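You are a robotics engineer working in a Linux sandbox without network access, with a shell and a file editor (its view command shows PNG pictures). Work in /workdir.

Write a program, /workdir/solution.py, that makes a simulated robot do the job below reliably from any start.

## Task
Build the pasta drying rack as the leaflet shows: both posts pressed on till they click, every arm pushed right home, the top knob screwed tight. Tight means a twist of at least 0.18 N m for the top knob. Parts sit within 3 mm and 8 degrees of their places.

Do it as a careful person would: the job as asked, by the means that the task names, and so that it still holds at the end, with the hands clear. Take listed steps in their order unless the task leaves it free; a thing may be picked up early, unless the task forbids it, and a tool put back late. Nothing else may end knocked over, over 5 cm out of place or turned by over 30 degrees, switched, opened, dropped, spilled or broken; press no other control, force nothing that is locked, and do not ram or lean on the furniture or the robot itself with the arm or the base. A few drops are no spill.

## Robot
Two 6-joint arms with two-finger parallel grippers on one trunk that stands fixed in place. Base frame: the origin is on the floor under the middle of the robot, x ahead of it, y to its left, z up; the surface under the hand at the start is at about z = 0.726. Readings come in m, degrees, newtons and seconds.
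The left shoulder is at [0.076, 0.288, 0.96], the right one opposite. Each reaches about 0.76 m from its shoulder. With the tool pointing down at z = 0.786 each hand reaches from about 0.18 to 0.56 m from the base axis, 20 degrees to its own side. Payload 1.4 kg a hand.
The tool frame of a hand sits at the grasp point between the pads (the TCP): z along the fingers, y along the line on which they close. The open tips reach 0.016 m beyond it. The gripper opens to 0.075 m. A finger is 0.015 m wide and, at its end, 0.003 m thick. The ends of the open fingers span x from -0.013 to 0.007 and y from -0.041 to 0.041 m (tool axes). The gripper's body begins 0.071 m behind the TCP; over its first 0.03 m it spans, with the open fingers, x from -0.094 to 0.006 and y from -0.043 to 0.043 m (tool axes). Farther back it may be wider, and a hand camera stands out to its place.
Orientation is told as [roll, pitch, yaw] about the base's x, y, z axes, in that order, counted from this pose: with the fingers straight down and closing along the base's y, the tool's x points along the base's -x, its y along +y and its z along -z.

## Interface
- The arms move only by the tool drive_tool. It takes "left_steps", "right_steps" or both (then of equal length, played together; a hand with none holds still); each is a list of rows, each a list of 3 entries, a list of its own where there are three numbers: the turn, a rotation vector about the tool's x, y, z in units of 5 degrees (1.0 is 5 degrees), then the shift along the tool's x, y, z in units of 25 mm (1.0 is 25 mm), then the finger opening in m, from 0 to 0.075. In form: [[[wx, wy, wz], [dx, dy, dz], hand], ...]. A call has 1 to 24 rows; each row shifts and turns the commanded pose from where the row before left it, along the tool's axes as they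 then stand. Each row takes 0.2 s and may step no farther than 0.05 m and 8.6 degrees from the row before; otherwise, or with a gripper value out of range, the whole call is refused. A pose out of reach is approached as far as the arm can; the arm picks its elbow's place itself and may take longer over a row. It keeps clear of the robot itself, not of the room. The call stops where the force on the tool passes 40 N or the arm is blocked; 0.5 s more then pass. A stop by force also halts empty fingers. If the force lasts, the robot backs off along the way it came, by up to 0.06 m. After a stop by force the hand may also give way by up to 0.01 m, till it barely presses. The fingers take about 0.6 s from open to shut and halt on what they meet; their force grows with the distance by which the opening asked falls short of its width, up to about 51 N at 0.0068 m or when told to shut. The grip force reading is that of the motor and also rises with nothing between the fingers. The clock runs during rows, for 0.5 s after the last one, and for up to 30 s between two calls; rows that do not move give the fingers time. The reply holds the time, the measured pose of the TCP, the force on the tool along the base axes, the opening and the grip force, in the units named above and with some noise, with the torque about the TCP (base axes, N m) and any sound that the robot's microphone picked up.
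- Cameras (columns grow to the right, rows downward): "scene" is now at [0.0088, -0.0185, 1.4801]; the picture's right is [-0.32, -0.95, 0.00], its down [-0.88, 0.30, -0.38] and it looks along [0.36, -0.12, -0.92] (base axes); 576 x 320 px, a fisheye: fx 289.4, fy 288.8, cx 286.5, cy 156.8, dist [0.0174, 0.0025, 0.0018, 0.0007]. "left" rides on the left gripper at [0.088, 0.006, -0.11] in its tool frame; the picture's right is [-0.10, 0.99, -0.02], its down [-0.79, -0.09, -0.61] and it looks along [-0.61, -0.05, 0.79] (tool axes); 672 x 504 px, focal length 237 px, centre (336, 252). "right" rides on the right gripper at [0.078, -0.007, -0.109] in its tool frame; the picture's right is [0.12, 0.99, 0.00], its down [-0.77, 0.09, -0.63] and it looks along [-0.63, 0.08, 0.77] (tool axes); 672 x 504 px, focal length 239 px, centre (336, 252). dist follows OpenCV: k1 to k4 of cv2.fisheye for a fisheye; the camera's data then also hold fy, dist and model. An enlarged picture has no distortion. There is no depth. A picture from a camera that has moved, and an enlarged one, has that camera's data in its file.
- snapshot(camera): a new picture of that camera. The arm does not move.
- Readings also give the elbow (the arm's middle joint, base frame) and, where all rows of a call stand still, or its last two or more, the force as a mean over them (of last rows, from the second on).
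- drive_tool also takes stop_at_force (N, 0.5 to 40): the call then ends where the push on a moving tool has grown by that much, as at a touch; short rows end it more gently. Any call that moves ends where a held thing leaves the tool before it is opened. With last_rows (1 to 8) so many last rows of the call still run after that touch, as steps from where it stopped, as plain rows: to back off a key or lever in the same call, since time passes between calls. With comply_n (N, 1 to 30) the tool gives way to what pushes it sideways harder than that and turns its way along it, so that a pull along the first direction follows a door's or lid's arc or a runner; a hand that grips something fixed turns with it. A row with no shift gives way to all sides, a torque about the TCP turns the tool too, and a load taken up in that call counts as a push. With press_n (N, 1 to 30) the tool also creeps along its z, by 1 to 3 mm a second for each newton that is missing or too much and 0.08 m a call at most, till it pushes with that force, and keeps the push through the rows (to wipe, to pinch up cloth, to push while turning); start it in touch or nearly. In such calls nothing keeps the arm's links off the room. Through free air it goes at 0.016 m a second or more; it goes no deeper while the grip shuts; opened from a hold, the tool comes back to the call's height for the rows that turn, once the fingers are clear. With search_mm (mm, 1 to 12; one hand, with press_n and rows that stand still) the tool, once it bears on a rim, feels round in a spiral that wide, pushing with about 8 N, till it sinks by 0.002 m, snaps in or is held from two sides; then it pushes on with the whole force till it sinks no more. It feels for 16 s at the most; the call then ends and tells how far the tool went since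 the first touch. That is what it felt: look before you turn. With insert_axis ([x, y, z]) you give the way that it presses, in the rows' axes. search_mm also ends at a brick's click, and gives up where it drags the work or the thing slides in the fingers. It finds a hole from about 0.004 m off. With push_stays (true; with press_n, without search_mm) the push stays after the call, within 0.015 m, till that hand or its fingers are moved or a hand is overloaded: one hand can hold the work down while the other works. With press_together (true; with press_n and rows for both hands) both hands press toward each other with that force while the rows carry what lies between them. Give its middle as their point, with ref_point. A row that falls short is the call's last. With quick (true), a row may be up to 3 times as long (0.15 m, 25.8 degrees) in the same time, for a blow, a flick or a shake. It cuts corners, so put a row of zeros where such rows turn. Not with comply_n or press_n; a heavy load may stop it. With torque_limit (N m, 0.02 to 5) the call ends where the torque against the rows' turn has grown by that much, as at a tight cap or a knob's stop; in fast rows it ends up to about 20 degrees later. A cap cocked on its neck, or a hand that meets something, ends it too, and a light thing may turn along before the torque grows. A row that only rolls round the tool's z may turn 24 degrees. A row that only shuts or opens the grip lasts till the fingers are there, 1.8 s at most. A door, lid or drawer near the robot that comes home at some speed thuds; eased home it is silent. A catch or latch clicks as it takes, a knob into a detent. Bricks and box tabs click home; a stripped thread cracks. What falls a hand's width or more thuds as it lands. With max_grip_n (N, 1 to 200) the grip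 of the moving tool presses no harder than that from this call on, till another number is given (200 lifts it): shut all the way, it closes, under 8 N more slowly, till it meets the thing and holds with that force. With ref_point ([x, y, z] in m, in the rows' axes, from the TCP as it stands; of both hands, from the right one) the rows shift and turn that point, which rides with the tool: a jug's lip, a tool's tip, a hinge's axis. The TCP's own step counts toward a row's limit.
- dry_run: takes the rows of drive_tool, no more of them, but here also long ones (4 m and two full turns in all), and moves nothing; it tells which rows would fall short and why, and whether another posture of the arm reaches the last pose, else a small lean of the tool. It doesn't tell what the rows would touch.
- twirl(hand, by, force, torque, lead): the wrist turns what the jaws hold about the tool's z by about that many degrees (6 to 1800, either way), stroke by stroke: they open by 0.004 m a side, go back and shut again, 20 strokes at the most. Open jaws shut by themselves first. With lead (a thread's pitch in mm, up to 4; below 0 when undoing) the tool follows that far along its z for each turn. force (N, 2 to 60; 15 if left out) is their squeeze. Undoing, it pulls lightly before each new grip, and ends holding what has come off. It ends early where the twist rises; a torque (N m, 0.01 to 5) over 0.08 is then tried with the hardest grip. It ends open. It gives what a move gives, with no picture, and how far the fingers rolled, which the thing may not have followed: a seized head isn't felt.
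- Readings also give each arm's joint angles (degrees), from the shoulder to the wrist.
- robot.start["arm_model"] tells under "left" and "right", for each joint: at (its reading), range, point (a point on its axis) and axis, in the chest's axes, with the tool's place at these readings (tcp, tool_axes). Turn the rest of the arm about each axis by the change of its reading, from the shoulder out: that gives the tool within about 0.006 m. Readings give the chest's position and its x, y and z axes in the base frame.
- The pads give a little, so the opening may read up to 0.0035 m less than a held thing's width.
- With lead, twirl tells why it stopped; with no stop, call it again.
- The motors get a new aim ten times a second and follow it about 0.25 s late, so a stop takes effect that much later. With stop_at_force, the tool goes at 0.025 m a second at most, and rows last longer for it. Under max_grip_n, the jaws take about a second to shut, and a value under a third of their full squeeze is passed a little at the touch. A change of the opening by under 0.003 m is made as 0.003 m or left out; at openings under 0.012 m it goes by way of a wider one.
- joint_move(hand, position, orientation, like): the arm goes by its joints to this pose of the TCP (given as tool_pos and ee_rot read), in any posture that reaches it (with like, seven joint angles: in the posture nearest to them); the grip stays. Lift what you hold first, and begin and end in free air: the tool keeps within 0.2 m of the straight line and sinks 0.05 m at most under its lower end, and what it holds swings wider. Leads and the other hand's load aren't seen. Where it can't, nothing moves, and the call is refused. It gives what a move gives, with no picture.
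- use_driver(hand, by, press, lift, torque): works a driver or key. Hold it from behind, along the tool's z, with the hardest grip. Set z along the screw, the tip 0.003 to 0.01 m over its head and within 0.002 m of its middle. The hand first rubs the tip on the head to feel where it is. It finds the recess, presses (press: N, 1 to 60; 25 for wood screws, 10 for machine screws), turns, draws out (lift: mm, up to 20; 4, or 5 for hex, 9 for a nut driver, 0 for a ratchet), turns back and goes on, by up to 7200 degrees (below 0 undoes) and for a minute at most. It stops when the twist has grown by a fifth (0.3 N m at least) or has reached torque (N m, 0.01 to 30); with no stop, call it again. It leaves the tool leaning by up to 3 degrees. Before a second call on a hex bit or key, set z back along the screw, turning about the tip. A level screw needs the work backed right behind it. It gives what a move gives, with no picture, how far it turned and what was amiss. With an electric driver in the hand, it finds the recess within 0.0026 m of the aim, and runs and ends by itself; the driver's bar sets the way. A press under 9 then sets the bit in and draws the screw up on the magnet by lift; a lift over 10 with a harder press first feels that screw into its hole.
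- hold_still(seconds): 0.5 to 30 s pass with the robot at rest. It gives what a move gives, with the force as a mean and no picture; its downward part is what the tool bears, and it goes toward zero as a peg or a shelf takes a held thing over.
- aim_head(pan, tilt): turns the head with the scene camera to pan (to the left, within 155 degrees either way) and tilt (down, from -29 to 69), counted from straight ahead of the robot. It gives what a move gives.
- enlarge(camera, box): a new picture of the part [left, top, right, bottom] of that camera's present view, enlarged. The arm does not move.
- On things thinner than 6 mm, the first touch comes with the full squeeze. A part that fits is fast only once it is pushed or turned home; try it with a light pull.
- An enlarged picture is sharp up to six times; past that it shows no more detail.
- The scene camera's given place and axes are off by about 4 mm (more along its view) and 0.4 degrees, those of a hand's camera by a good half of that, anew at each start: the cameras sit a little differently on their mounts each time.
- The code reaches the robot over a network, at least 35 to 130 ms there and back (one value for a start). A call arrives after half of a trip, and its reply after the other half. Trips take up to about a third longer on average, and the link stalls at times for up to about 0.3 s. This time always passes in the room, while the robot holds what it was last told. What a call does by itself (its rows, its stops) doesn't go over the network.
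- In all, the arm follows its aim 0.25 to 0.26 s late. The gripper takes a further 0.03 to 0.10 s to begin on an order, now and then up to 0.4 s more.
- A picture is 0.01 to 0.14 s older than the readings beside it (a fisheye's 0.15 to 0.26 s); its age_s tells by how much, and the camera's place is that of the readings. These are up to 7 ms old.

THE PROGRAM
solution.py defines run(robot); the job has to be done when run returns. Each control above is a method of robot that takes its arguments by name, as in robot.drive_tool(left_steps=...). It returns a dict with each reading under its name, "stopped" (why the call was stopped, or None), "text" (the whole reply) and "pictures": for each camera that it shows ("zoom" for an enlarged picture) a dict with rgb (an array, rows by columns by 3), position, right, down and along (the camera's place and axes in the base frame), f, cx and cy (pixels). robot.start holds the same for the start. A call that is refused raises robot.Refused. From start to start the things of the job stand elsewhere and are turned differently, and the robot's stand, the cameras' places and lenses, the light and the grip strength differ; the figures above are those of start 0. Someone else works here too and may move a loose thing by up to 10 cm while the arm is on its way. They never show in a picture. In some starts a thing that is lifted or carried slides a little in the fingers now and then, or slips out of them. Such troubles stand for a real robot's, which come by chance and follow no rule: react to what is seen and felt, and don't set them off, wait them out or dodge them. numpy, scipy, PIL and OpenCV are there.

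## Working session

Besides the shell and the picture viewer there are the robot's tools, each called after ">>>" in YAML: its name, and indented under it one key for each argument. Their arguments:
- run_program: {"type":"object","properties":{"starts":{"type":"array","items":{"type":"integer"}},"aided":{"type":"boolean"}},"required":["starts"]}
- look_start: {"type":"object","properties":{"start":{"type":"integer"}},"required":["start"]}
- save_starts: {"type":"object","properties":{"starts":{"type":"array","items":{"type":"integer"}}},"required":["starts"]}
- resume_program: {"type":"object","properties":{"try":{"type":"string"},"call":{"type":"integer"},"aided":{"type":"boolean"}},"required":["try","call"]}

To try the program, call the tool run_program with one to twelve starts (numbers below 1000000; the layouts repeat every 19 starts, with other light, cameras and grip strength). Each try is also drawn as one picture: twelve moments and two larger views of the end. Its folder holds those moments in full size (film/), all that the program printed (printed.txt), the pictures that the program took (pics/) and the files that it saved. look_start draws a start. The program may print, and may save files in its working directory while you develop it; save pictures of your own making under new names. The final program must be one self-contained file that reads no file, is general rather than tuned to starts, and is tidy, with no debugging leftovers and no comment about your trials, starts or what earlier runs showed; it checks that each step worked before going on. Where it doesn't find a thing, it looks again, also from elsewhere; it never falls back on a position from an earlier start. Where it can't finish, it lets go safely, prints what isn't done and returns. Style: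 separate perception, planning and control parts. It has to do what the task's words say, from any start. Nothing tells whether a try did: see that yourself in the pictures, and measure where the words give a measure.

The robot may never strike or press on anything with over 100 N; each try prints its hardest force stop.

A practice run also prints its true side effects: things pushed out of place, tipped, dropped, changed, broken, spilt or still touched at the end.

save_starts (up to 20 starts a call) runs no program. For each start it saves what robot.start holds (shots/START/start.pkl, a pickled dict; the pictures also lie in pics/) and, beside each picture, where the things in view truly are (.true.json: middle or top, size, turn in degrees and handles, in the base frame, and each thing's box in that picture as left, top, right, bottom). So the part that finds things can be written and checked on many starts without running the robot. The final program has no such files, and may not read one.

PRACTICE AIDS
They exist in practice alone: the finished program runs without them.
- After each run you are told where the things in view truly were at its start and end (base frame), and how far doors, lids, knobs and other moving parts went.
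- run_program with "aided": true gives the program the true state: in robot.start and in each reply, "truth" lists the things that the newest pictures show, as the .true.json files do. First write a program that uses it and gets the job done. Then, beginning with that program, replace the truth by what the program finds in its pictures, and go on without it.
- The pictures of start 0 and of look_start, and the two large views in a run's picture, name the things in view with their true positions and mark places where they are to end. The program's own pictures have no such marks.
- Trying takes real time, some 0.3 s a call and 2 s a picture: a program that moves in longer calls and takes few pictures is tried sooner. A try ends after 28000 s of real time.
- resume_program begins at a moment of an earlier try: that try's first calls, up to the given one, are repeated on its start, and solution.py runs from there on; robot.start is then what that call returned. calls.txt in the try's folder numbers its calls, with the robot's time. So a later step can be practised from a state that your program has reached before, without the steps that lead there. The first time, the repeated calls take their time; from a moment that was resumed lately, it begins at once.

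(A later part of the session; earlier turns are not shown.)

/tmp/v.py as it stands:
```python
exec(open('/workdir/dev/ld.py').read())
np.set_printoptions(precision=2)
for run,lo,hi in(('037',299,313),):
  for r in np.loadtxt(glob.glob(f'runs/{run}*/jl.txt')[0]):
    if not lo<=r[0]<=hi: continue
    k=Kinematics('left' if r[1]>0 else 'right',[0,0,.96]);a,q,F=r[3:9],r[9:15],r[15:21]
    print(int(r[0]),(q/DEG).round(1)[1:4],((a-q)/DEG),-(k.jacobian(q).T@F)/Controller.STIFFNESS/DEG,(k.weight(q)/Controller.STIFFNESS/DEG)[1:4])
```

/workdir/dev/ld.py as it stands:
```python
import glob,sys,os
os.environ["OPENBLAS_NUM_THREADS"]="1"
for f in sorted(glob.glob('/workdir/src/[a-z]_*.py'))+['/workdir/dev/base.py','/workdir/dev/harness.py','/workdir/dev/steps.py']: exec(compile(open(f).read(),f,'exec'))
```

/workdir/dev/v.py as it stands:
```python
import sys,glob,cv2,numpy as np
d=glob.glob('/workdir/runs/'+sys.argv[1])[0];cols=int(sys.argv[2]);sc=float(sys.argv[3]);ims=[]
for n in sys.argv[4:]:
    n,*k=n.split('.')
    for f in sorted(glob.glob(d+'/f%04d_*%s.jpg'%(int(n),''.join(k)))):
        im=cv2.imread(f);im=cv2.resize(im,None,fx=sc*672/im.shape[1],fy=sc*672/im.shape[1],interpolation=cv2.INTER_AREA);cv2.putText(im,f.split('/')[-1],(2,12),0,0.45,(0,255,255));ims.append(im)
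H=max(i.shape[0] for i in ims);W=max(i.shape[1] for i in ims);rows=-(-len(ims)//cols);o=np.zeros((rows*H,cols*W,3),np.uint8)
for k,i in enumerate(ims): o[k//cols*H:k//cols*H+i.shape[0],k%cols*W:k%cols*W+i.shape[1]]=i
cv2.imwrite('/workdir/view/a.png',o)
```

View /workdir/view/a.png

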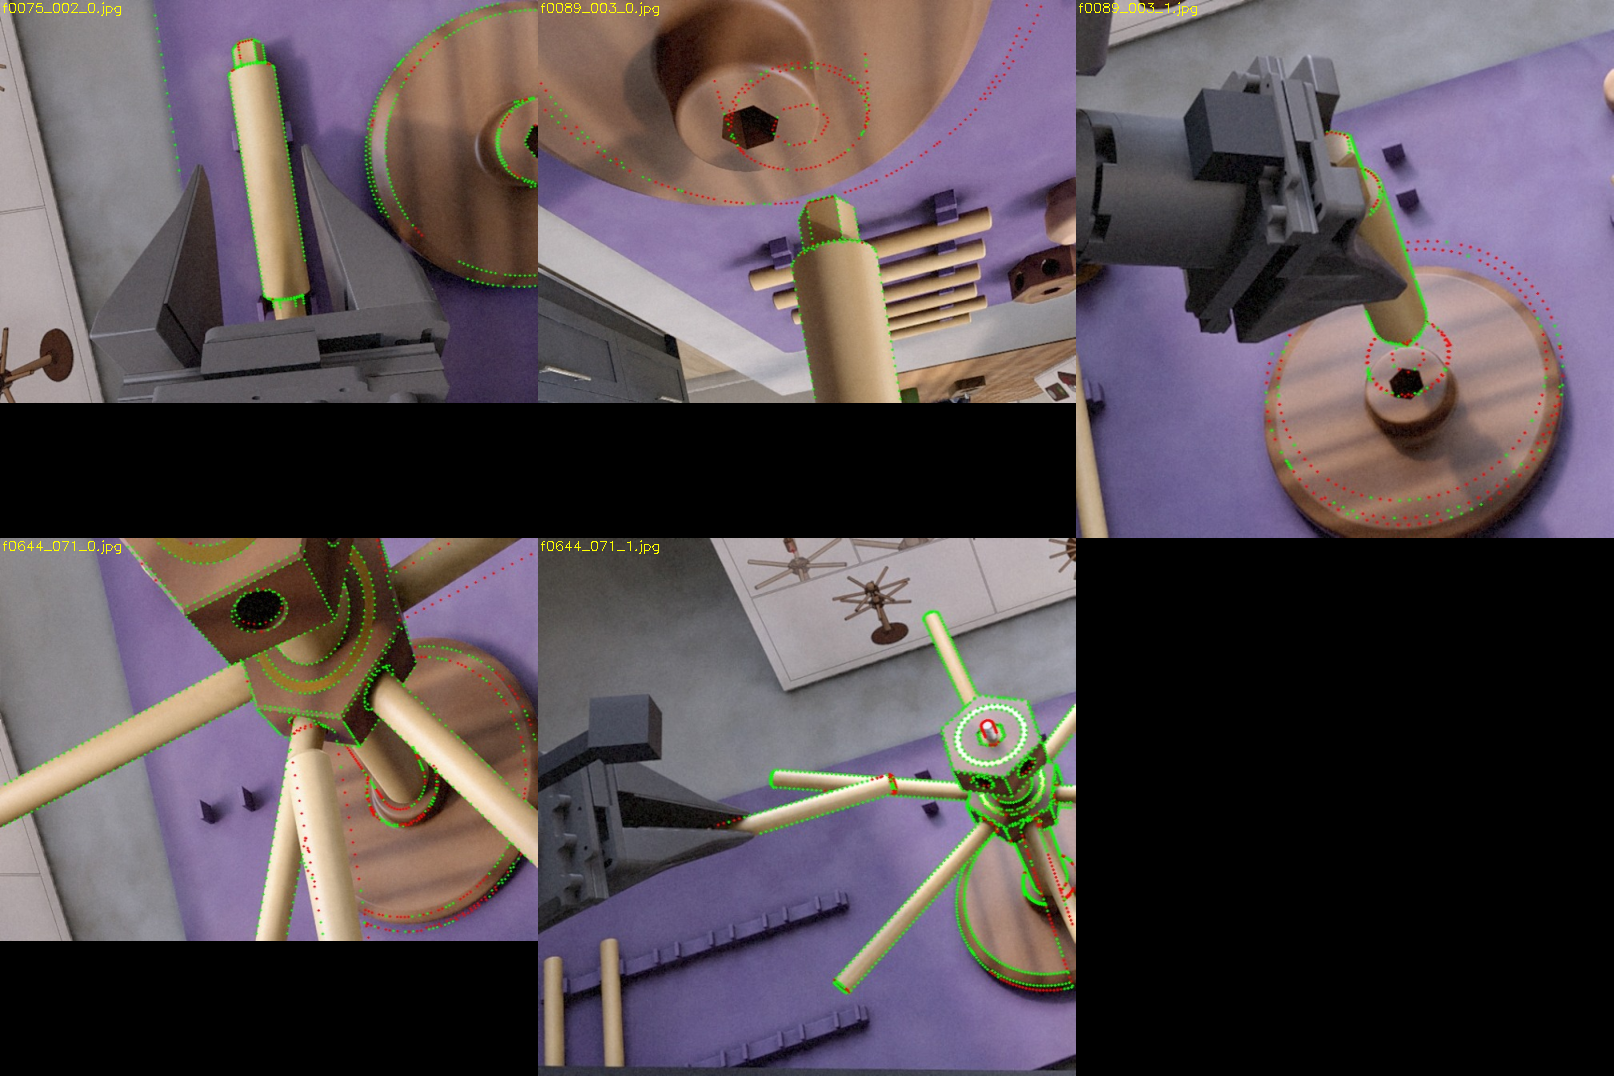

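```bash
cd /workdir && cat src/c_parts.py | sed -n 1,155p; grep -h -A12 "hold long post" runs/05[0-3]*/dev.txt runs/04[5-9]*/dev.txt | grep -E "hold long|take long" | sed 's/array//; s/  */ /g' | paste - - | awk '{print}' | cut -c1-170 | head -70
```

```text
def box(x, y, z):
    return np.array(list(itertools.product(x, y, z)), float) * MM


def prism(axis, centre, radius, span):
    """The corners of an eight-sided stand-in for a cylinder along a coordinate axis; lengths in mm."""
    spokes = turn(axis, (np.arange(8) + 0.5) * np.pi / 4)[:, :3, (axis + 1) % 3] * radius * 1.08
    return np.vstack([spokes + centre + np.eye(3)[axis] * end for end in span]) * MM


def beads(start, end, radius):
    """A row of overlapping balls, each as x, y, z and radius."""
    count = 1 + int(np.ceil(norm(np.subtract(end, start)) / (1.2 * radius)))
    return np.c_[np.linspace(start, end, count), np.full(count, radius)]


def wreath(reach, z, radius, count):
    return np.c_[turn(2, (np.arange(count) + 0.5) * 2 * np.pi / count)[:, :3, 0] * reach + z * Z, np.full(count, radius)]


def place_balls(T, balls):
    return np.c_[place(T, balls[:, :3]), balls[:, 3]]


class Kit:
    """The rack's parts. Each stands on its origin with z up; sizes are in mm of a kit of scale 1."""

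    COUNT = {"foot": 1, "long post": 1, "hub": 2, "arm": 12, "short post": 1, "knob": 1}
    HEIGHT = {"foot": 31.9, "long post": 180, "hub": 24.3, "arm": 140.6, "short post": 72.8, "knob": 27.7}
    HEX, HUB_FLAT, HOLE_HEIGHT, HOLE_SLOPE, HOLE_DEPTH = 7.5, 26.25, 14.2, 4 * DEG, 15.2
    # For a part on another: how high it sits, how it is turned, and how far it goes from the first touch.
    SEATS = {("long post", "foot"): (17.2, 0, 14.7), ("hub", "long post"): (142.5, 0, 37.5),
             ("short post", "long post"): (167.3, 0, 12.7), ("hub", "short post"): (37.3, 30, 23.6),
             ("knob", "short post"): (61.6, 0, 11.2)}
    MASS = {"foot": 0.19, "long post": 0.05, "hub": 0.035, "arm": 0.009, "short post": 0.015, "knob": 0.01}
    BOARD, BOARD_THICK = (149.3, 385.7), 9

    def __init__(self, scale):
        self.resize(scale)

    def resize(self, scale):
        self.mm = scale * MM
        self.shapes = {kind: Shape(pale=kind not in ("foot", "hub")) for kind in self.COUNT}
        foot, post, hub, arm, stub, knob = self.shapes.values()
        six, flat = self.HEX, self.HUB_FLAT

        self._turned(foot, [(0.4, 75, 0), (11.1, 75, 0.3), (16, 67.85, 1)])
        self._turned(foot, [(16, 22.2, 0), (31.3, 20.6, 0.5), (31.9, 19.9, 0.5)], None, (False, True))
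        foot.add_mark(shift(31.9 * self.mm * Z), six * self.mm, 0, 2.0)
        foot.balls = np.r_[wreath(66, 8.5, 9, 30), wreath(50, 8.5, 9, 18), wreath(32, 8.5, 9, 12), wreath(12, 22, 10, 8)]

        self._turned(post, [(0, six - 1.1, 0.5), (1.1, six, 0.5), (14.7, six, 0)], 0, (True, False))
        self._turned(post, [(14.7, 12, 0.5), (15.7, 13, 0.5), (141.3, 13, 0.5), (142.3, 12, 0.5)])
        self._turned(post, [(142.3, six, 0), (178.9, six, 0.5), (180, six - 1.1, 0.5)], 0, (False, True))
        post.balls = np.r_[beads(8 * Z, 8 * Z, 8.5), beads(25 * Z, 132 * Z, 13), beads(150 * Z, 172 * Z, 8.5)]

        self._turned(hub, [(0, flat - 0.8, 0.5), (0.8, flat, 0.5), (23.5, flat, 0.5), (24.3, flat - 0.8, 0.5)], 0)
        for radius, phase in ((17.5, None), (20.75, None), (six, 0)):
            hub.add_mark(shift(24.3 * self.mm * Z), radius * self.mm, phase)
        hub.add_mark(turn(0, np.pi), six * self.mm, 0)
        for k, (radius, sunk, weight) in itertools.product(range(6), ((6.75, 0, 0.7), (5.7, 1.1, 1.5))):
            hub.add_mark(self.mouth(k) @ turn(1, self.HOLE_SLOPE) @ shift(-sunk * self.mm * Z), radius * self.mm, None, weight)
        hub.balls = np.r_[wreath(18, 12, 12.5, 6), beads(12 * Z, 12 * Z, 12.5)]

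        self._turned(arm, [(0, 4.7, 0.3), (0.8, 5.5, 0.3), (139.8, 5.5, 0.3), (140.6, 4.7, 0.3)])
        arm.balls = beads(4 * Z, 136.6 * Z, 5.8)

        self._turned(stub, [(0, 12.2, 0.3), (0.8, 13, 0.3), (36.5, 13, 0.3), (37.3, 12.2, 0.3)])
        self._turned(stub, [(37.3, six, 0), (59.8, six, 0.5), (60.9, six - 1.1, 0.5)], np.pi / 6, (False, True))
        self._turned(stub, [(60.9, 3.4, 0), (72, 3.4, 0), (72.8, 2.7, 0)], None, (False, True))
        stub.add_mark(turn(0, np.pi), six * self.mm, 0)
        stub.balls = np.r_[beads(11 * Z, 26 * Z, 13), beads(44 * Z, 53 * Z, 8.5), beads(64 * Z, 68 * Z, 4)]

        self._turned(knob, [(0, 11.7, 0), (0.5, 12.15, 0), (5, 12.15, 0), (11, 14.9, 0), (20.9, 14.9, 0), (25.2, 11.05, 0), (27.7, 7.3, 0)])
        knob.balls = beads(15 * Z, 15 * Z, 15)

        board = self.shapes["board"] = Shape()
        (a, b), gaps = self.BOARD, (-1, 1)
        board.add_piece(box((-a, a), (-b, b), (-self.BOARD_THICK, 0)) * scale)
        for i in gaps:
            board.add_line(*(np.array([i * a, j * (b - 15), 0]) * self.mm for j in gaps), Z, Z, 1.0, 8 * MM)
            board.add_line(*(np.array([j * (a - 15), i * b, 0]) * self.mm for j in gaps), Z, Z, 1.0, 4 * MM)
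        rails = [(x, i * y, 6.5, 8.7) for x in (24, -70.5) for i in gaps for y in np.linspace(144, 354, 36)]
        board.balls = np.vstack(rails + [(x, i * 49, 6, 7) for x in (76, 106) for i in gaps])
        for shape in self.shapes.values():
            shape.balls = shape.balls * self.mm

    def _turned(self, shape, profile, phase=None, ends=(True, True)):
        shape.add_turned([(z * self.mm, r * self.mm, weight) for z, r, weight in profile], phase, ends)

    def seats(self, kind, under):
        """The poses that a part may have when it is home on the part under it."""
        if kind == "arm":
            return [self.mouth(k) @ shift(-self.HOLE_DEPTH * self.mm * Z) for k in range(6)]
        height, phase, _ = self.SEATS[kind, under]
        return [shift(height * self.mm * Z) @ turn(2, (phase + 60 * k) * DEG) for k in range(6)]

    def entry(self, kind, under):
        """How far a part goes along its axis from its first touch until it is home."""
        return self.mm * (self.HOLE_DEPTH if kind == "arm" else self.SEATS[kind, under][2])

    def mouth(self, k):
        """The mouth of a hub's k-th hole, with z pointing out along the hole."""
        at = np.array([self.HUB_FLAT, 0, self.HOLE_HEIGHT]) * self.mm
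        return turn(2, k * np.pi / 3) @ shift(at) @ turn(1, np.pi / 2 - self.HOLE_SLOPE)


class Part(Node):
    """A part of the kit. Its parent is None while it lies loose, else the hand or the part that carries it."""

    def __init__(self, kind, kit, T):
        self.kind, self.kit, self.local, self.parent = kind, kit, T, None
        self.seat, self.home, self.clicked, self.gauged = None, False, False, False

    @property
    def shape(self):
        return self.kit.shapes[self.kind]

    @property
    def middle(self):
        return place(self.world, self.shape.centre)

    @property
    def corners(self):
        return place(self.world, self.shape.corners)

    @property
    def balls(self):
        return place_balls(self.world, self.shape.balls)

    @property
    def offset(self):
        """How far it is from its seat on the part under it."""
        return gap(inv(self.seat) @ self.local)

    def twins(self):
        """The poses that it can't be told from: an arm may go in with either end."""
        if self.kind != "arm" or self.parent is not None:
            return [self.world]
        ends = place(self.world, np.outer((0, Kit.HEIGHT["arm"] * self.kit.mm), Z))
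        return [frame(b - a, -Z, a) for a, b in (ends, ends[::-1])]

    @contextlib.contextmanager
    def imagined(self, T):
        """Lets it have another pose for a while."""
        before, self.world = self.local, T
        yield
        self.local = before

    def level_spread(self, across, up, tilt, yaw):
        """The covariance of its pose, told along and round the room's axes."""
        return spread((across, across, up), (tilt, tilt, yaw), inv(self.world) @ shift(self.middle))


class Leaflet(Node):
#53 hold long post left 2.5 78.1 tilt 120 44 [ 0.523 -0.027 0.745]	#62 take long post (([-0.3, 0.7, 0.3, -0.1, 0.7, 0. ]), 0.0246)
#72 hold long post right 7.0 79.7 tilt 120 35 [ 0.465 -0.201 0.756]	#79 take long post (([ 1.1, -0.1, -0.2, 0.2, -0. , -0.1]), 0.0251)
#67 hold long post left 8.4 81.1 tilt 120 35 [0.461 0.183 0.741]	#75 take long post (([ 0.8, 0.2, 0.3, -0.2, -0.4, 0.2]), 0.0253)
#73 hold long post left 2.4 83.0 tilt 120 45 [ 0.457 -0.114 0.75 ]	#84 take long post (([-0.7, -0. , -0.1, -0.1, 0. , -0.1]), 0.0266)
#71 hold long post right 3.1 79.3 tilt 120 44 [ 0.41 -0.145 0.751]	#77 take long post (([-0.4, -0.3, 0.4, 0.3, 0.1, 0.1]), 0.0251)
#115 hold long post left 0.1 134.0 tilt 150 44 [ 0.303 -0.111 0.847]	#123 take long post (([ 0.1, -0.4, -0. , -0.6, -0.1, 0.2]), 0.0251)
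#73 hold long post left 3.4 78.8 tilt 120 44 [0.514 0.148 0.739]	#82 take long post (([-0. , 0.6, -0.3, -0. , -1. , -0.1]), 0.0252)
#52 hold long post left 4.2 78.2 tilt 120 44 [0.436 0.087 0.741]	#61 take long post (([-0.2, 0. , 0.4, 0.6, -0.2, -0.2]), 0.025)
#74 hold long post left 10.7 80.4 tilt 260 45 [0.585 0.155 0.745]	#81 take long post (([-0.3, 0. , 0.8, 0. , 0.2, 0.6]), 0.026)
#93 hold long post left 4.0 82.5 tilt 120 45 [0.588 0.51 0.736]	#101 take long post (([-0.3, -0.3, 1.2, 0.3, 0.7, -0.2]), 0.0264)
#71 hold long post right 8.3 79.3 tilt 110 35 [ 0.499 -0.047 0.749]	#81 take long post (([ 0.2, -0. , -2.1, 0.4, 0.7, -0.3]), 0.0252)
#75 hold long post left 3.0 82.7 tilt 120 45 [0.425 0.047 0.747]	#82 take long post (([ 0.4, -0.2, 0.3, 0.3, 0.2, -0. ]), 0.0265)
#132 hold long post left 5.7 102.4 tilt 110 45 [0.426 0.042 0.747]	#141 take long post (([0.6, 0.4, 0.1, 0.2, 0. , 0.2]), 0.0265)
#75 hold long post left 4.4 85.2 tilt 230 45 [ 0.529 -0.032 0.75 ]	#80 take long post (([ 1. , 0.4, 0.1, -0.3, 0.2, -0. ]), 0.0261)
#93 hold long post left 2.4 82.1 tilt 120 45 [0.584 0.371 0.741]	#102 take long post (([ 0.5, -0.5, -0.1, 0.4, -0.5, 0.3]), 0.0261)
#69 hold long post right 8.6 80.5 tilt 120 35 [ 0.466 -0.201 0.752]	#75 take long post (([ 1.3, -1.4, -1.1, 0.2, 0.1, -0. ]), 0.0252)
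#70 hold long post left 6.5 80.7 tilt 130 44 [0.46 0.182 0.744]	#78 take long post (([ 0.5, -0.4, -0.1, 0.2, 0.6, 0.2]), 0.0274)
#114 hold long post left 8.5 101.2 tilt 120 35 [0.463 0.514 0.735]	#122 take long post (([ 0.6, 0.1, 0.2, -0.5, -0.7, 0.3]), 0.0249)
#72 hold long post left 2.5 83.0 tilt 120 45 [ 0.456 -0.112 0.753]	#78 take long post (([-1.6, 0.5, -0.5, -0. , 0.3, -0.1]), 0.0266)
#71 hold long post right 4.5 83.0 tilt 120 36 [ 0.402 -0.067 0.742]	#77 take long post (([ 0.3, -0.2, -0.3, -0.1, 0.1, -0.5]), 0.0267)
#71 hold long post right 3.7 81.9 tilt 110 45 [ 0.43 -0.048 0.745]	#81 take long post (([ 0.6, 0.1, 0.6, 1. , 1.2, -0.6]), 0.0266)
#72 hold long post right 3.7 73.5 tilt 80 44 [ 0.497 -0.048 0.748]	#80 take long post (([-0.7, -1.3, -0.4, 0.2, -0.1, 0.2]), 0.0252)
#93 hold long post right 1.2 80.5 tilt 130 44 [ 0.483 -0.358 0.748]	#99 take long post (([ 0. , -0.2, -0.3, 0.3, -0.7, -0.1]), 0.0252)
#83 hold long post left 4.1 84.1 tilt 230 45 [ 0.488 -0.092 0.753]	#89 take long post (([ 0.7, 0.7, 0.2, -0.3, -0. , -0.1]), 0.0258)
#101 hold long post left 1.2 82.1 tilt 130 45 [0.548 0.206 0.752]	#108 take long post (([ 0.6, 0.6, 0.9, 0.1, -0.3, -0.1]), 0.0262)
#73 hold long post left 1.9 83.6 tilt 120 46 [0.471 0.14 0.754]	#80 take long post (([ 0.7, 0.4, -0.2, 0.3, -0.3, 0.1]), 0.0267)
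#74 hold long post left 2.2 81.6 tilt 120 44 [0.558 0.069 0.74 ]	#81 take long post (([-0.5, -0.2, -0.7, 0. , 0.2, -0.1]), 0.0256)
#72 hold long post right 4.2 82.5 tilt 240 45 [ 0.507 -0.028 0.736]	#77 take long post (([-0.2, -0.1, -0.1, 0.4, 0. , -0.1]), 0.0255)
#90 hold long post right 2.2 82.2 tilt 130 45 [ 0.553 -0.38 0.727]	#103 take long post (([ 0.7, 1.3, -1.9, 0. , -0.4, 0.3]), 0.0258)
#74 hold long post left 5.2 99.9 tilt 90 45 [0.471 0.1 0.746]	#80 take long post (([-1.3, -0.6, -1.4, 0.1, -0.3, -0. ]), 0.0262)
#94 hold long post left 2.4 86.0 tilt 130 45 [0.495 0.489 0.736]	#99 take long post (([ 1. , -0.3, -0.4, 0.1, 0.1, 0. ]), 0.0265)
#76 hold long post left 6.5 79.8 tilt 120 35 [0.596 0.008 0.75 ]	#84 take long post (([-0.2, -0.1, -1.5, -0.5, 0.2, 0. ]), 0.025)
#51 hold long post left 2.6 77.3 tilt 120 43 [ 0.523 -0.028 0.749]	#58 take long post (([-0.2, 0.2, -1.6, -0.2, -0. , -0.1]), 0.0248)
#115 hold long post left 3.3 98.4 tilt 120 43 [ 0.523 -0.026 0.749]	#123 take long post (([-3.2, 1.1, 3.5, -0.1, 2.5, -0.4]), 0.0304)
#140 hold long post left 3.7 78.8 tilt 120 43 [ 0.524 -0.026 0.749]	#145 take long post (([-1.7, 0.5, 0.1, -0. , -0.1, -0.2]), 0.0247)
#71 hold long post right 8.2 80.4 tilt 120 35 [ 0.466 -0.202 0.756]	#76 take long post (([ 1.2, -0.6, -0.2, 0.1, -0.2, -0.2]), 0.0251)
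#109 hold long post left 0.1 133.3 tilt 150 44 [ 0.33 -0.14 0.85]	#118 take long post (([ 0.2, -0.3, -0.9, -0.7, 0.2, 0.2]), 0.0251)
#71 hold long post left 5.6 80.3 tilt 130 44 [0.46 0.184 0.742]	#79 take long post (([-1.1, -0. , -0.2, -0.1, 0.1, -0.1]), 0.0275)
#120 hold long post left 4.7 100.3 tilt 130 44 [0.46 0.515 0.733]	#126 take long post (([ 0.7, -0.3, -0.4, -0.2, -0.2, 0.1]), 0.0252)
#160 hold long post left 8.2 99.0 tilt 110 35 [0.461 0.514 0.733]	#166 take long post (([ 1.2, -0.6, -0.1, -0.1, -0. , 0.2]), 0.025)
#71 hold long post right 5.9 75.3 tilt 90 44 [ 0.41 -0.146 0.753]	#77 take long post (([ 0.5, 0.7, -0.6, 0.1, -0.1, 0.1]), 0.025)
#91 hold long post right 3.6 82.4 tilt 130 44 [ 0.47 -0.325 0.744]	#97 take long post (([ 0. , -0.3, -0.5, 0.2, -0.2, -0. ]), 0.025)
#95 hold long post left 3.1 78.9 tilt 120 44 [0.514 0.149 0.738]	#102 take long post (([ 0.2, 1.2, 0.1, -0.1, -0.8, 0. ]), 0.0252)
#74 hold long post right 3.8 81.5 tilt 110 45 [ 0.431 -0.048 0.741]	#81 take long post (([-0.3, -1.3, -0.5, 0. , -0.6, 0. ]), 0.0266)
#52 hold long post left 5.4 79.6 tilt 120 44 [0.437 0.088 0.74 ]	#58 take long post (([ 0.4, -1. , -0.3, 0.2, -0.2, -0.1]), 0.0248)
#76 hold long post left 10.5 80.3 tilt 260 45 [0.585 0.156 0.747]	#83 take long post (([ 0.1, -1.2, -1.1, 0.2, -0.9, 0.6]), 0.026)
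#96 hold long post left 3.2 103.3 tilt 120 45 [0.596 0.514 0.737]	#103 take long post (([ 0.1, -0.3, 0.9, 0.1, 0.4, -0.5]), 0.0264)
#75 hold long post left 3.3 81.8 tilt 120 44 [0.559 0.072 0.741]	#81 take long post (([-0.8, 0.8, 0.1, -0.4, 0. , -0.2]), 0.0255)
#73 hold long post left 6.9 124.6 tilt 80 45 [0.472 0.098 0.745]	#83 take long post (([-0.1, -0.2, 0.8, -0.6, -0.3, 0.1]), 0.0266)
#98 hold long post left 2.0 82.7 tilt 120 45 [0.493 0.482 0.736]	#104 take long post (([-0.6, -0.5, -0.2, 0.2, 0.1, -0.2]), 0.0266)
#75 hold long post left 4.6 102.2 tilt 110 45 [0.425 0.047 0.749]	#82 take long post (([-0.2, 0.2, 0.5, 0. , 0.3, 0.2]), 0.0261)
#75 hold long post left 13.8 84.8 tilt 230 45 [ 0.53 -0.033 0.748]	#82 take long post (([ 0.2, 2.5, -0.8, -0.8, 0.3, 0.2]), 0.0262)
#97 hold long post left 13.9 86.2 tilt 220 45 [0.587 0.373 0.738]	#105 take long post (([-0.1, 0.4, -0.5, 0.3, -0.2, -0.1]), 0.0262)
#116 hold long post left 7.4 132.9 tilt 220 45 [0.617 0.386 0.738]	#123 take long post (([-0.1, -0.3, 0.2, -0. , 0.8, 0.1]), 0.0262)
#137 hold long post left 3.5 105.6 tilt 130 45 [0.642 0.353 0.738]	#144 take long post (([-0.8, 0.3, -0.7, -0.3, 0.3, 0.1]), 0.0262)
#54 hold long post left 3.3 79.0 tilt 120 43 [0.435 0.087 0.745]	#59 take long post (([-0.9, -0.8, 0.1, 0.1, -0.3, -0.2]), 0.0249)
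#102 hold long post left 10.5 98.9 tilt 270 45 [0.579 0.161 0.748]	#107 take long post (([ 1.4, -1.9, -0.2, 0.3, 0.1, -0.2]), 0.0261)
#121 hold long post left 2.1 82.1 tilt 120 45 [0.586 0.515 0.738]	#132 take long post (([ 2.1, 0.3, -1. , -0.2, -1. , -0.7]), 0.0264)
#184 hold long post right 0.1 138.8 tilt 150 45 [0.392 0.098 0.846]	#191 take long post (([ 0.3, 0.2, -0. , -0. , 0.3, -0.2]), 0.0261)
#208 hold long post left 0.1 138.8 tilt 150 45 [0.392 0.098 0.845]	#214 hold long post right 0.9 137.9 tilt 130 45 [0.392 0.098 0.845]
#221 take long post (([ 0.5, 0.3, -0.6, 0.3, 0.2, 0.1]), 0.0264)	#71 hold long post right 3.7 73.8 tilt 80 44 [ 0.497 -0.049 0.748]
#82 take long post (([-1.2, -0.5, 0.2, 0.6, 0.5, -0.1]), 0.0252)	#95 hold long post right 1.3 79.7 tilt 120 44 [ 0.48 -0.359 0.748]
#103 take long post (([-0.2, 0. , 0.7, 0.1, -0.7, -0.2]), 0.0254)	#52 hold long post left 5.7 84.4 tilt 230 45 [ 0.491 -0.088 0.754]
#60 take long post (([-2.2, 1.2, -1.4, 0.1, -0.9, -0.1]), 0.0255)	#73 hold long post left 2.6 81.4 tilt 120 45 [0.636 0.27 0.745]
#81 take long post (([ 0.3, 0.1, -0.3, -0.4, -1.1, -0.1]), 0.0263)	#67 hold long post left 2.6 83.2 tilt 120 45 [0.472 0.143 0.755]
#77 take long post (([-0.9, 0.2, -0.5, -0.3, -0.2, 0. ]), 0.0267)	#72 hold long post left 3.2 81.7 tilt 120 44 [0.56 0.07 0.74]
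#84 take long post (([ 0.7, -0.2, 0.8, 0.5, 1.9, 0.1]), 0.0257)	#70 hold long post right 3.4 82.6 tilt 240 45 [ 0.506 -0.026 0.737]
#78 take long post (([ 0.8, -1.6, -0.2, 0. , -0.5, 0.2]), 0.0255)	#90 hold long post right 1.7 81.1 tilt 120 45 [ 0.551 -0.221 0.727]
#98 take long post (([ 0.6, -0.5, 0.1, 0. , -0.1, -0. ]), 0.0258)	#71 hold long post left 6.1 99.8 tilt 90 45 [0.471 0.099 0.745]
#77 take long post (([ 0.4, -0.6, 1. , -0.4, 0.1, 0.3]), 0.0263)	#97 hold long post left 4.6 78.8 tilt 90 45 [0.472 0.1 0.745]
```

```bash
cd /workdir && p(){ echo "== $1"; dev/lg 053_start$1 | awk -F'[# ]' "\$2>=$2 && \$2<=$3" | grep -v "find turn" | cut -c1-200; }; p 246 1066 1100; p 246 1160 1260 | grep -E "pair|rack|hold|deep"; python dev/v.py 053_start246 4 0.6 282 1105 1119 1133
```

```text
== 246
#1067 look 0.91(255)/0.88(1096) 0.88(30)/0.54(15) [2.1 -0.8 14.8 -0.2 -0.6 0.2] doubt 0.61 [353.6 -86.3 752. ]
#1070 look 0.89(208)/0.88(1133) 0.83(34)/0.64(15) [3.4 -1. 20.7 -0.6 -0. 0.5] doubt 0.44 [353.1 -86.7 752.1]
#1078 look 0.90(212)/0.89(1130) 0.91(29)/0.35(17) [-3.6 0.2 19.6 0.6 3.9 1. ] doubt 0.31 [353.5 -86.4 752. ]
#1085 look 0.92(221)/0.88(1117) 0.83(34)/0.52(15) [-1.7 -0.5 18.7 -0.6 1.8 -0.5] doubt 0.49 [353.4 -86.4 752. ]
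#1092 look 0.92(229)/0.89(1103) 0.83(34)/0.37(13) [-0.9 -0.6 18.8 -1.1 0.6 -1.3] doubt 0.50 [353.4 -86.4 752. ]
#1099 look 0.93(207)/0.88(1096) 0.88(31)/0.16(8) [-3.1 0.6 17.3 -0.4 1.6 -1.8] doubt 0.93 [353.4 -86.4 752. ]
#1100 creep [2.4 -0.2 14.7 -0. 1. 0. ]
#1209 hold arm right 2.1 122.7 tilt 210 29 [0.331 -0.161 0.987]
#1213 rack 0.91(1567)/0.86(1735) [353.5 -80.9 752. ] lon1.0 arm0.4 arm0.0 arm-0.5 arm0.0 arm0.1 arm0.5 arm0.1 arm-0.1 arm0.0 arm-0.1(0.71,0.83,34) hub0.8 hub0.2 sho0.4 arm0.1
#1230 deepened 8.4
#1244 rack 0.92(1606)/0.91(1574)/0.85(1833) [354.6 -76.6 752. ] lon1.0 arm-0.3 arm-0.3 arm-0.3 arm-0.0 arm-0.1 arm0.4 arm-0.2 arm-0.2 arm0.0 arm-0.1(0.85,0.90,53) hub0.8 hub0.1 sho0.4 arm-0.
#1248 pair True [0.2 -0. 0.3 0.3 -0.1 -0. ] [0. -0.1 -0.1 0.1 -0.6 -0. ]
#1248 checkpoint pair17 t=3852 cpu=288
#1248 hold knob right 1.2 25.7 tilt 135 49 [0.534 -0.181 0.749]
```

View /workdir/view/a.png

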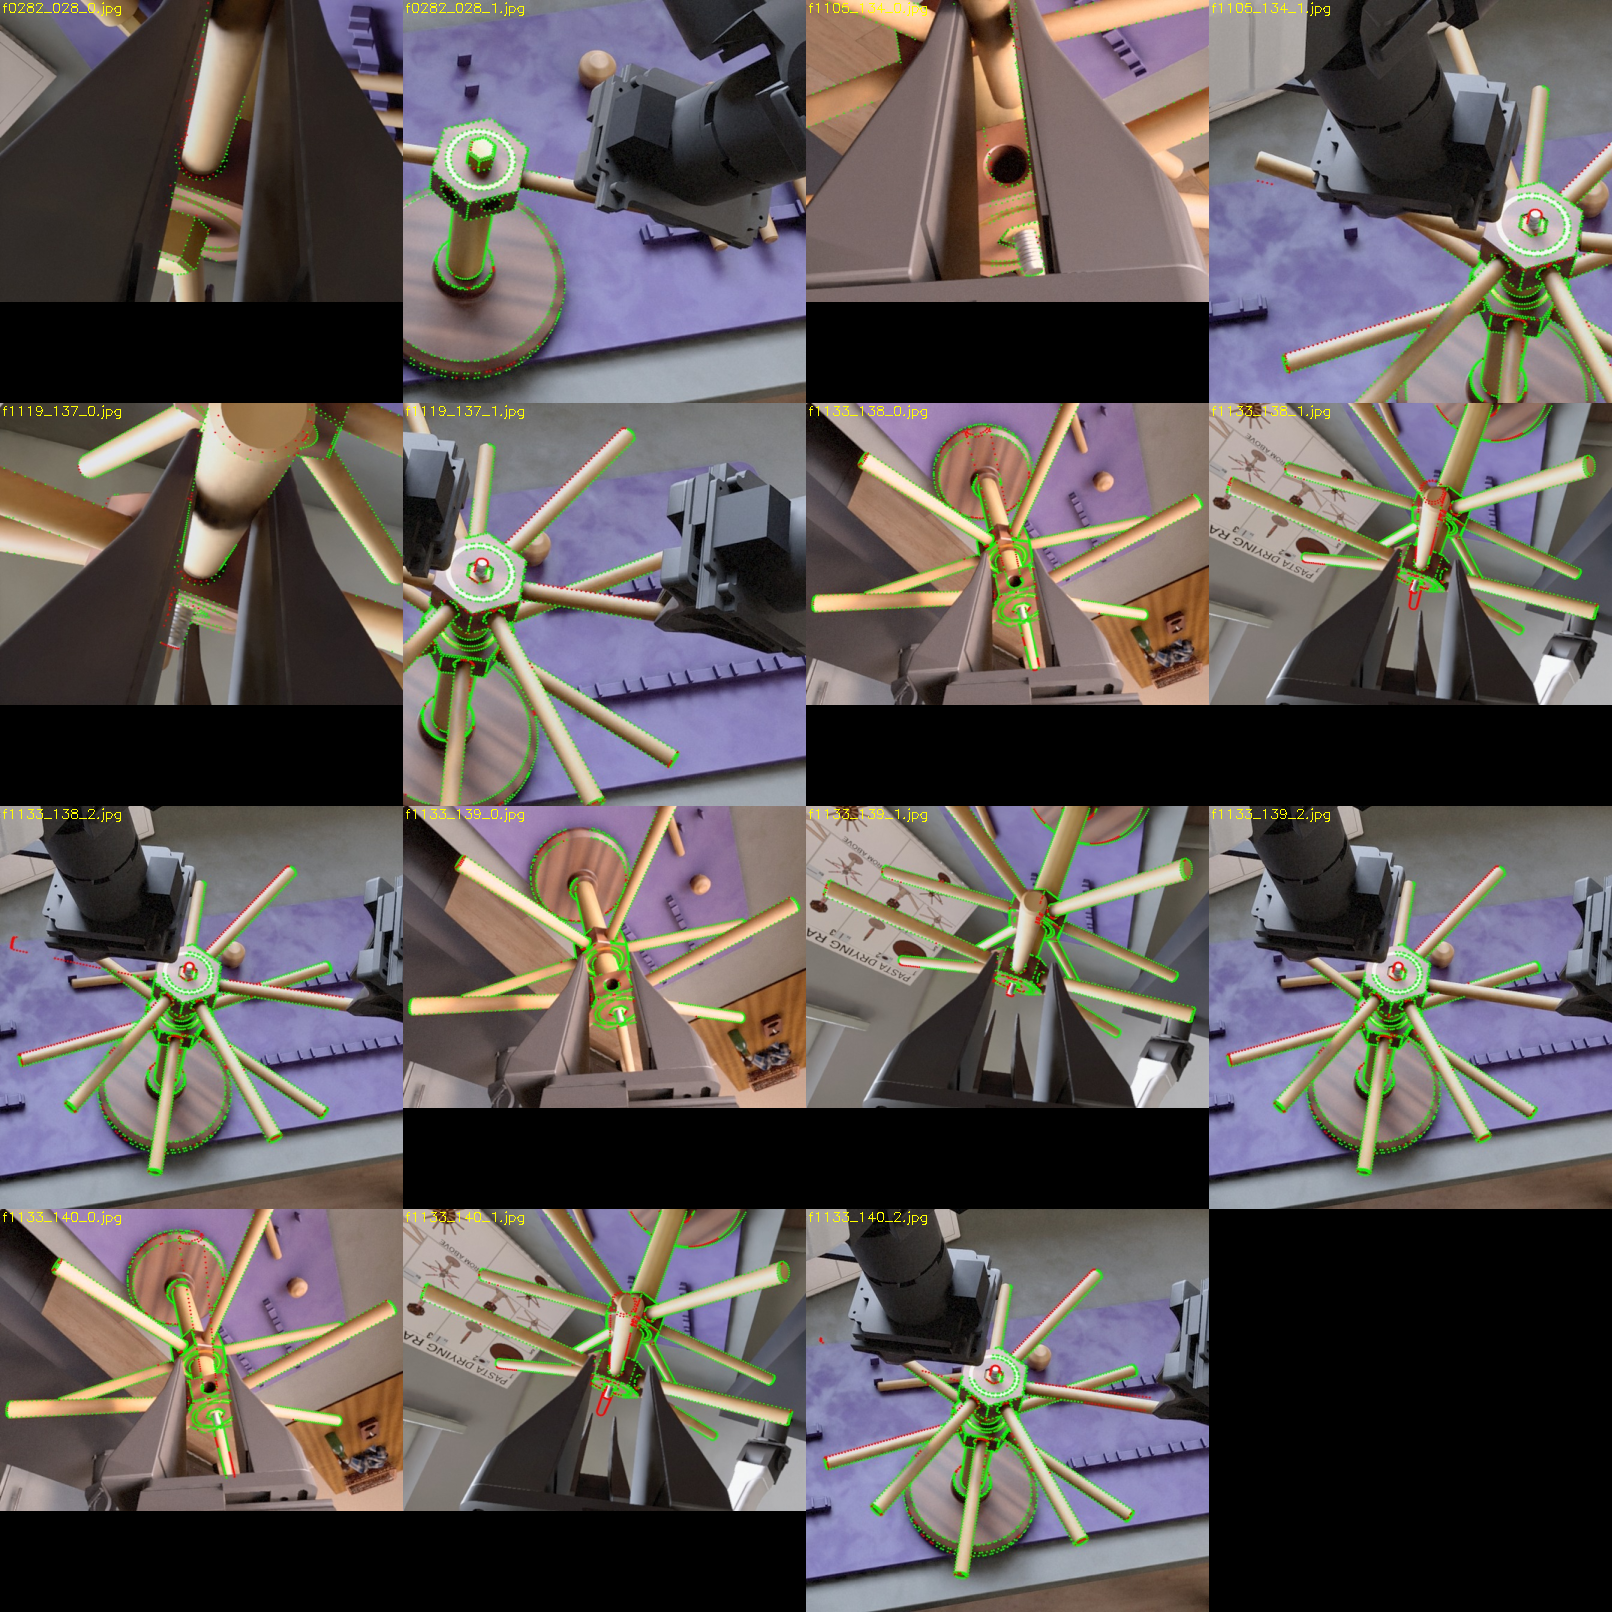

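```bash
cd /workdir && p(){ echo "== $1"; dev/lg 053_start$1 | awk -F'[# ]' "\$2>=$2 && \$2<=$3" | grep -v "find turn" | cut -c1-200; }; p 246 1015 1067; ls runs/053_start246/f10[3-7]*; p 232 1170 1260 | tail -32;  p 232 495 515
```

```text
== 246
#1016 look 0.89(269)/0.88(1143) 0.87(31)/0.65(15) [-1.7 0.5 17.6 -1. 0.6 -1.2] doubt 0.25 [354.3 -81.2 752. ]
#1022 look 0.92(260)/0.89(1156) 0.92(27)/0.57(18) [-1.8 0.3 18.3 -0.8 3.3 -0.4] doubt 0.30 [354.4 -81.2 752. ]
#1029 look 0.89(265)/0.88(1147) 0.88(31)/0.55(17) [-1.5 -0.6 18.5 -1.4 2.8 -1.1] doubt 0.33 [354.4 -81.2 752. ]
#1030 creep [1.7 0.3 15.5 -0.3 0.5 -0.4]
#1031 creep [0.9 -0.9 15. -0.4 0.9 -0.4]
#1032 creep [0.7 0.1 14. -0.4 0.9 -0.3]
#1033 lean 0.0 True [0.7 -0.3 13.6 -0.2 -0.2 -0.1] [-5.29 5.86 -3.3 ]
#1034 lean 0.75 True [0.7 0.1 13.1 -0.1 -0.2 0.2] [-4.87 6.2 -3.46]
#1035 lean 1.5 True [-1.1 -0.3 8.8 0.2 0.2 -0.4] [-2.41 4.42 -2.21]
#1036 lean 0 True [1. -0.1 10. 0.1 -0.1 -0.4] [2.95 -1.86 2.27]
#1038 look 0.87(289)/0.88(1100) 0.82(32)/0.64(13) [1.6 -0.4 14.4 -0.6 -0.1 -0.3] doubt 0.62 [353.3 -85.6 752.1]
#1039 lean 0.0 True [0.6 -0.2 13.4 -0.2 -0.2 -0.1] [-5.12 5.16 -3.65]
#1040 lean 0.75 True [0.5 0. 13.1 -0.2 -0.2 0.1] [-3.21 5.15 -2.27]
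#1041 lean 1.5 True [0.4 -0.4 12.4 -0.2 -0.2 0.1] [-3.05 5.96 -2.06]
#1042 lean 0 True [0.9 -1.3 14. -0.3 -0.2 0. ] [2.99 -1.92 1.88]
#1044 look 0.89(276)/0.88(1111) 0.82(31)/0.68(13) [0.8 -0.8 14.2 -0.3 -0.1 0.1] doubt 0.63 [353.1 -86.5 752.1]
#1047 look 0.90(217)/0.88(1143) 0.78(35)/0.51(27) [2.8 -0.1 21.6 -0. 0. 0.3] doubt 0.37 [353.4 -86.3 752.1]
#1052 look 0.90(241)/0.88(1143) 0.88(31)/0.47(22) [-0.3 -0.5 18.7 -0.2 1.8 0.5] doubt 0.32 [353.5 -86.2 752. ]
#1053 creep [-0.5 -0. 15.6 -0.1 1.4 -0.1]
#1054 creep [0. -0.2 13.9 -0.3 0.7 -0.6]
#1055 creep [0.8 0.1 13.4 -0.7 -0. -0.8]
#1056 lean 0.0 True [1.1 0.7 12.9 -0. -0.5 0. ] [-5.17 5.81 -3.76]
#1057 lean 0.75 True [1. 0.1 12.6 -0.1 -0.5 0.2] [-5.67 7.44 -3.38]
#1058 lean 1.5 True [0.9 0.5 12.8 -0.1 -0.5 0.2] [3.45 0.21 2.36]
#1059 lean 0 True [1.4 -1.1 14.9 -0.1 -0.6 0.1] [3.3 -2.85 2.36]
#1061 look 0.89(256)/0.88(1097) 0.85(31)/0.47(15) [1.7 -0.9 14.9 -0.2 -0.6 0.1] doubt 0.62 [353.5 -86.3 752. ]
#1062 lean 0.0 True [1.7 0.9 13.3 0.1 -0.5 0.1] [5. -3.31 3.11]
#1063 lean 0.75 True [1.4 0.9 12.8 -0. -0.5 0.2] [-0.52 2.74 -1.15]
#1064 lean 1.5 True [1.4 1. 12.8 -0.2 -0.5 0.3] [-2.9 5.91 -2.89]
#1065 lean 0 True [1.9 -1.1 14.9 -0.2 -0.6 0.2] [-3.43 2.56 -2.87]
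#1067 look 0.91(255)/0.88(1096) 0.88(30)/0.54(15) [2.1 -0.8 14.8 -0.2 -0.6 0.2] doubt 0.61 [353.6 -86.3 752. ]
runs/053_start246/f1038_123_0.jpg
runs/053_start246/f1038_123_1.jpg
runs/053_start246/f1044_124_0.jpg
runs/053_start246/f1044_124_1.jpg
runs/053_start246/f1047_125_0.jpg
runs/053_start246/f1047_125_1.jpg
runs/053_start246/f1052_126_0.jpg
runs/053_start246/f1052_126_1.jpg
runs/053_start246/f1061_127_0.jpg
runs/053_start246/f1061_127_1.jpg
runs/053_start246/f1067_128_0.jpg
runs/053_start246/f1067_128_1.jpg
runs/053_start246/f1070_129_0.jpg
runs/053_start246/f1070_129_1.jpg
runs/053_start246/f1078_130_0.jpg
runs/053_start246/f1078_130_1.jpg
== 232
#1175 look 0.93(301)/0.86(1154) 1.00(32)/0.45(6) [-0.5 0.1 15.5 -0.7 -1.1 -1.1] doubt 0.28 [299.5 -115. 754.6]
#1176 creep [1.4 -0.3 13.3 -0.6 -0.7 -0.8]
#1177 creep [0.7 -0. 12.1 -0.6 -0.4 -0.7]
#1178 lean 0.0 True [0.9 -0.2 11. -0.3 -0.6 0.2] [-5.4 4.61 -3.59]
#1179 lean 0.75 True [0.3 1. 9. -0.1 -0.4 0.1] [-2.84 3.7 -1.78]
#1180 lean 0 True [0.5 -0.5 10.8 -0.3 -0.4 0.1] [-1.13 0.59 -0.47]
#1182 look 0.89(329)/0.85(1132) 1.00(23)/0.00(0) [0.8 0.3 11.1 -1.5 -0.1 0.2] doubt 0.54 [299.6 -114.9 754.6]
#1184 look 0.91(913)/0.85(1324) 0.99(43)/0.56(47) [3.6 -1. 41.5 -1. -1.5 0.8] doubt 0.55 [299.4 -114.9 754.6]
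#1189 look 0.93(997)/0.86(1258) 0.97(39)/0.46(40) [0.9 0.1 18.2 -0.2 -0.2 -0.1] doubt 0.52 [298.9 -114.9 754.6]
#1191 in hand arm 0.91 [-4. -0.3 1.9 -0. 1.7 0. ]
#1193 look 0.83(986)/0.85(1249) 0.94(42)/0.32(47) [-3.5 -0.2 19.9 -0.6 1.8 -1. ] doubt 0.57 [299.6 -115.1 754.6]
#1193 Trouble: the arm and its seat aren't both seen
#1193 checkpoint trouble1193 t=3454 cpu=276
#1201 drive_tool {'heard': 'thud'}
#1214 gone arm 0.09 176
#1214 recovered {}
#1214 face 2.396367964773823 [0.625 -0.401 -0. ]
#1214 hold arm left 17.9 118.5 tilt 220 29 [0.283 -0.035 0.918]
#1218 rack 0.87(938)/0.84(1657) [299.2 -115.3 754.6] lon1.3 arm0.3 arm-0.1 arm0.2 arm0.3 arm0.0 arm0.3 arm0.2 arm0.0 arm0.3 hub0.1 hub0.6 sho0.4 arm0.5
#1221 take arm (([0.5, 0.1, 0.2, -0.3, 0.3, 0. ]), 0.0101)
#1230 rack 0.87(934)/0.84(1690) [285. -171.5 754.6] lon1.4 arm-0.5 arm-0.1 arm0.1 arm0.4 arm-0.0 arm0.3 arm0.2 arm0.1 arm0.4 hub0.1 hub0.6 sho0.4 arm0.6
#1232 hold arm left 8.2 97.1 tilt 250 29 [0.396 -0.067 0.752]
#1235 locate arm 0.78(99) 0.77(238) 0.24 [3.4 -0.5 -0.9 -0.3 0.9 -0.6]
#1236 locate arm 0.97(100)/0.86(79) 0.85(237)/0.85(639) 0.92 [2.8 -0.3 0.3 -0.3 0.6 -0.4]
#1241 take arm (([1. , 1. , 0.3, 0.3, -0.5, -0.2]), 0.0097)
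#1243 in hand arm 0.95 [-0.3 -1.1 1.2 -0.4 -0.5 -0.5]
#1246 in hand arm 0.96 [-0.3 0. 0.7 -0.1 -0.2 0. ]
#1253 locate arm 0.99(116) 0.99(128) 0.99 [-1. 0.5 -1. -0. -0.4 0.2]
#1253 Trouble: no arm could be taken where it lay
#1253 checkpoint trouble1253 t=4087 cpu=715
== 232
#498 take arm (([0.6, 0.4, -0.3, 0.6, 0.2, -0.4]), 0.0099) (([1.1, -0.1, 0.4, 0. , -0.1, -0.1]), 0.0101)
#500 in hand arm 0.90 [-0.5 -0.1 0.6 -0.2 0.2 0. ]
#501 in hand arm 0.98 [-4.1 -0.5 1.6 -0.4 3.4 0.1]
#505 in hand arm 0.95 [0. -0. 0.3 -0. -0.1 0. ]
#508 in hand arm 0.97 [-1. -0.2 -0.1 -0.3 0.5 0.1]
#510 look 0.52(108)/0.91(845) 0.83(34)/0.47(28) [-4.9 3.4 34.5 -0.9 -0.9 -0.1] doubt 0.36 [298.5 -114.6 755.1]
#512 in hand arm 0.94 [0.1 0.2 -0.1 0.1 -0. 0. ]
#514 look 0.54(108)/0.92(848) 0.95(44)/0.49(27) [-4.8 3.7 34.5 -0.4 -0.7 -0.2] doubt 0.36 [298.6 -114.6 755.1]
#514 Trouble: the arm and its seat aren't both seen
#514 checkpoint trouble514 t=1449 cpu=64
```

```bash
cd /workdir && p(){ echo "== $1"; dev/lg 053_start$1 | awk -F'[# ]' "\$2>=$2 && \$2<=$3" | grep -v "find turn" | cut -c1-200; }; p 246 985 1015; python dev/v.py 053_start246 3 0.8 1016.0 1029.0 1038.0 1061.0 1070.0 1078.0 1099.0 1029.1 1078.1
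```

```text
== 246
#988 look 0.90(293)/0.88(1157) 0.89(32)/0.60(19) [-0.8 -0.2 19.3 -0.6 0.6 -0.5] doubt 0.26 [354. -73.8 752. ]
#989 creep [-0. 0.5 16.2 -0.7 -0.2 -1. ]
#990 creep [1. 0.3 15.7 -0.7 -0.1 -0.9]
#991 creep [0.8 1.4 14.6 -0.6 -0.1 -0.8]
#992 lean 0.0 True [0.4 1.1 14.4 -0.3 -0.6 0. ] [-5.55 4.57 -3.11]
#993 lean 0.75 True [0.2 0.9 13.3 0. -0.5 0. ] [-4.79 4.58 -2.24]
#994 lean 1.5 True [-0.1 0.9 11.5 0. -0.1 0.1] [-4.39 5.49 -2.31]
#995 lean 0 True [0.3 -0.6 13.5 -0.1 -0.2 0. ] [-4.73 4.17 -2.99]
#997 look 0.91(280)/0.88(1126) 0.89(34)/0.75(7) [0.5 0.7 15.3 -0.4 -0.3 0.1] doubt 0.40 [354.2 -76.1 752. ]
#998 lean 0.0 True [0.1 1.9 13.5 -0.1 -0.2 0.1] [-5.46 5.17 -3.28]
#999 lean 0.75 True [0.1 1.4 12.8 -0.1 -0.3 0.3] [-4.23 5.29 -2.78]
#1000 lean 1.5 True [-0.9 0.5 8.6 0.2 0.1 -0.2] [-3.57 5.35 -2.28]
#1001 lean 0 True [-0.6 -0.1 9. 0.1 -0. -0.4] [0.13 0.59 1.31]
#1003 look 0.89(317)/0.88(1093) 0.82(35)/0.92(4) [-0.3 0.8 14.7 -0.6 -0.2 -0.3] doubt 0.50 [354.2 -81.2 752.1]
#1006 look 0.92(208)/0.88(1154) 0.77(31)/0.80(17) [2.6 3.2 19.4 -0.4 -0.7 0.1] doubt 0.33 [354.1 -81.4 752.1]
#1011 look 0.90(275)/0.89(1157) 0.89(31)/0.71(18) [-2. -0. 19.3 -0.2 1.3 -0.4] doubt 0.24 [354.5 -81. 752. ]
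```

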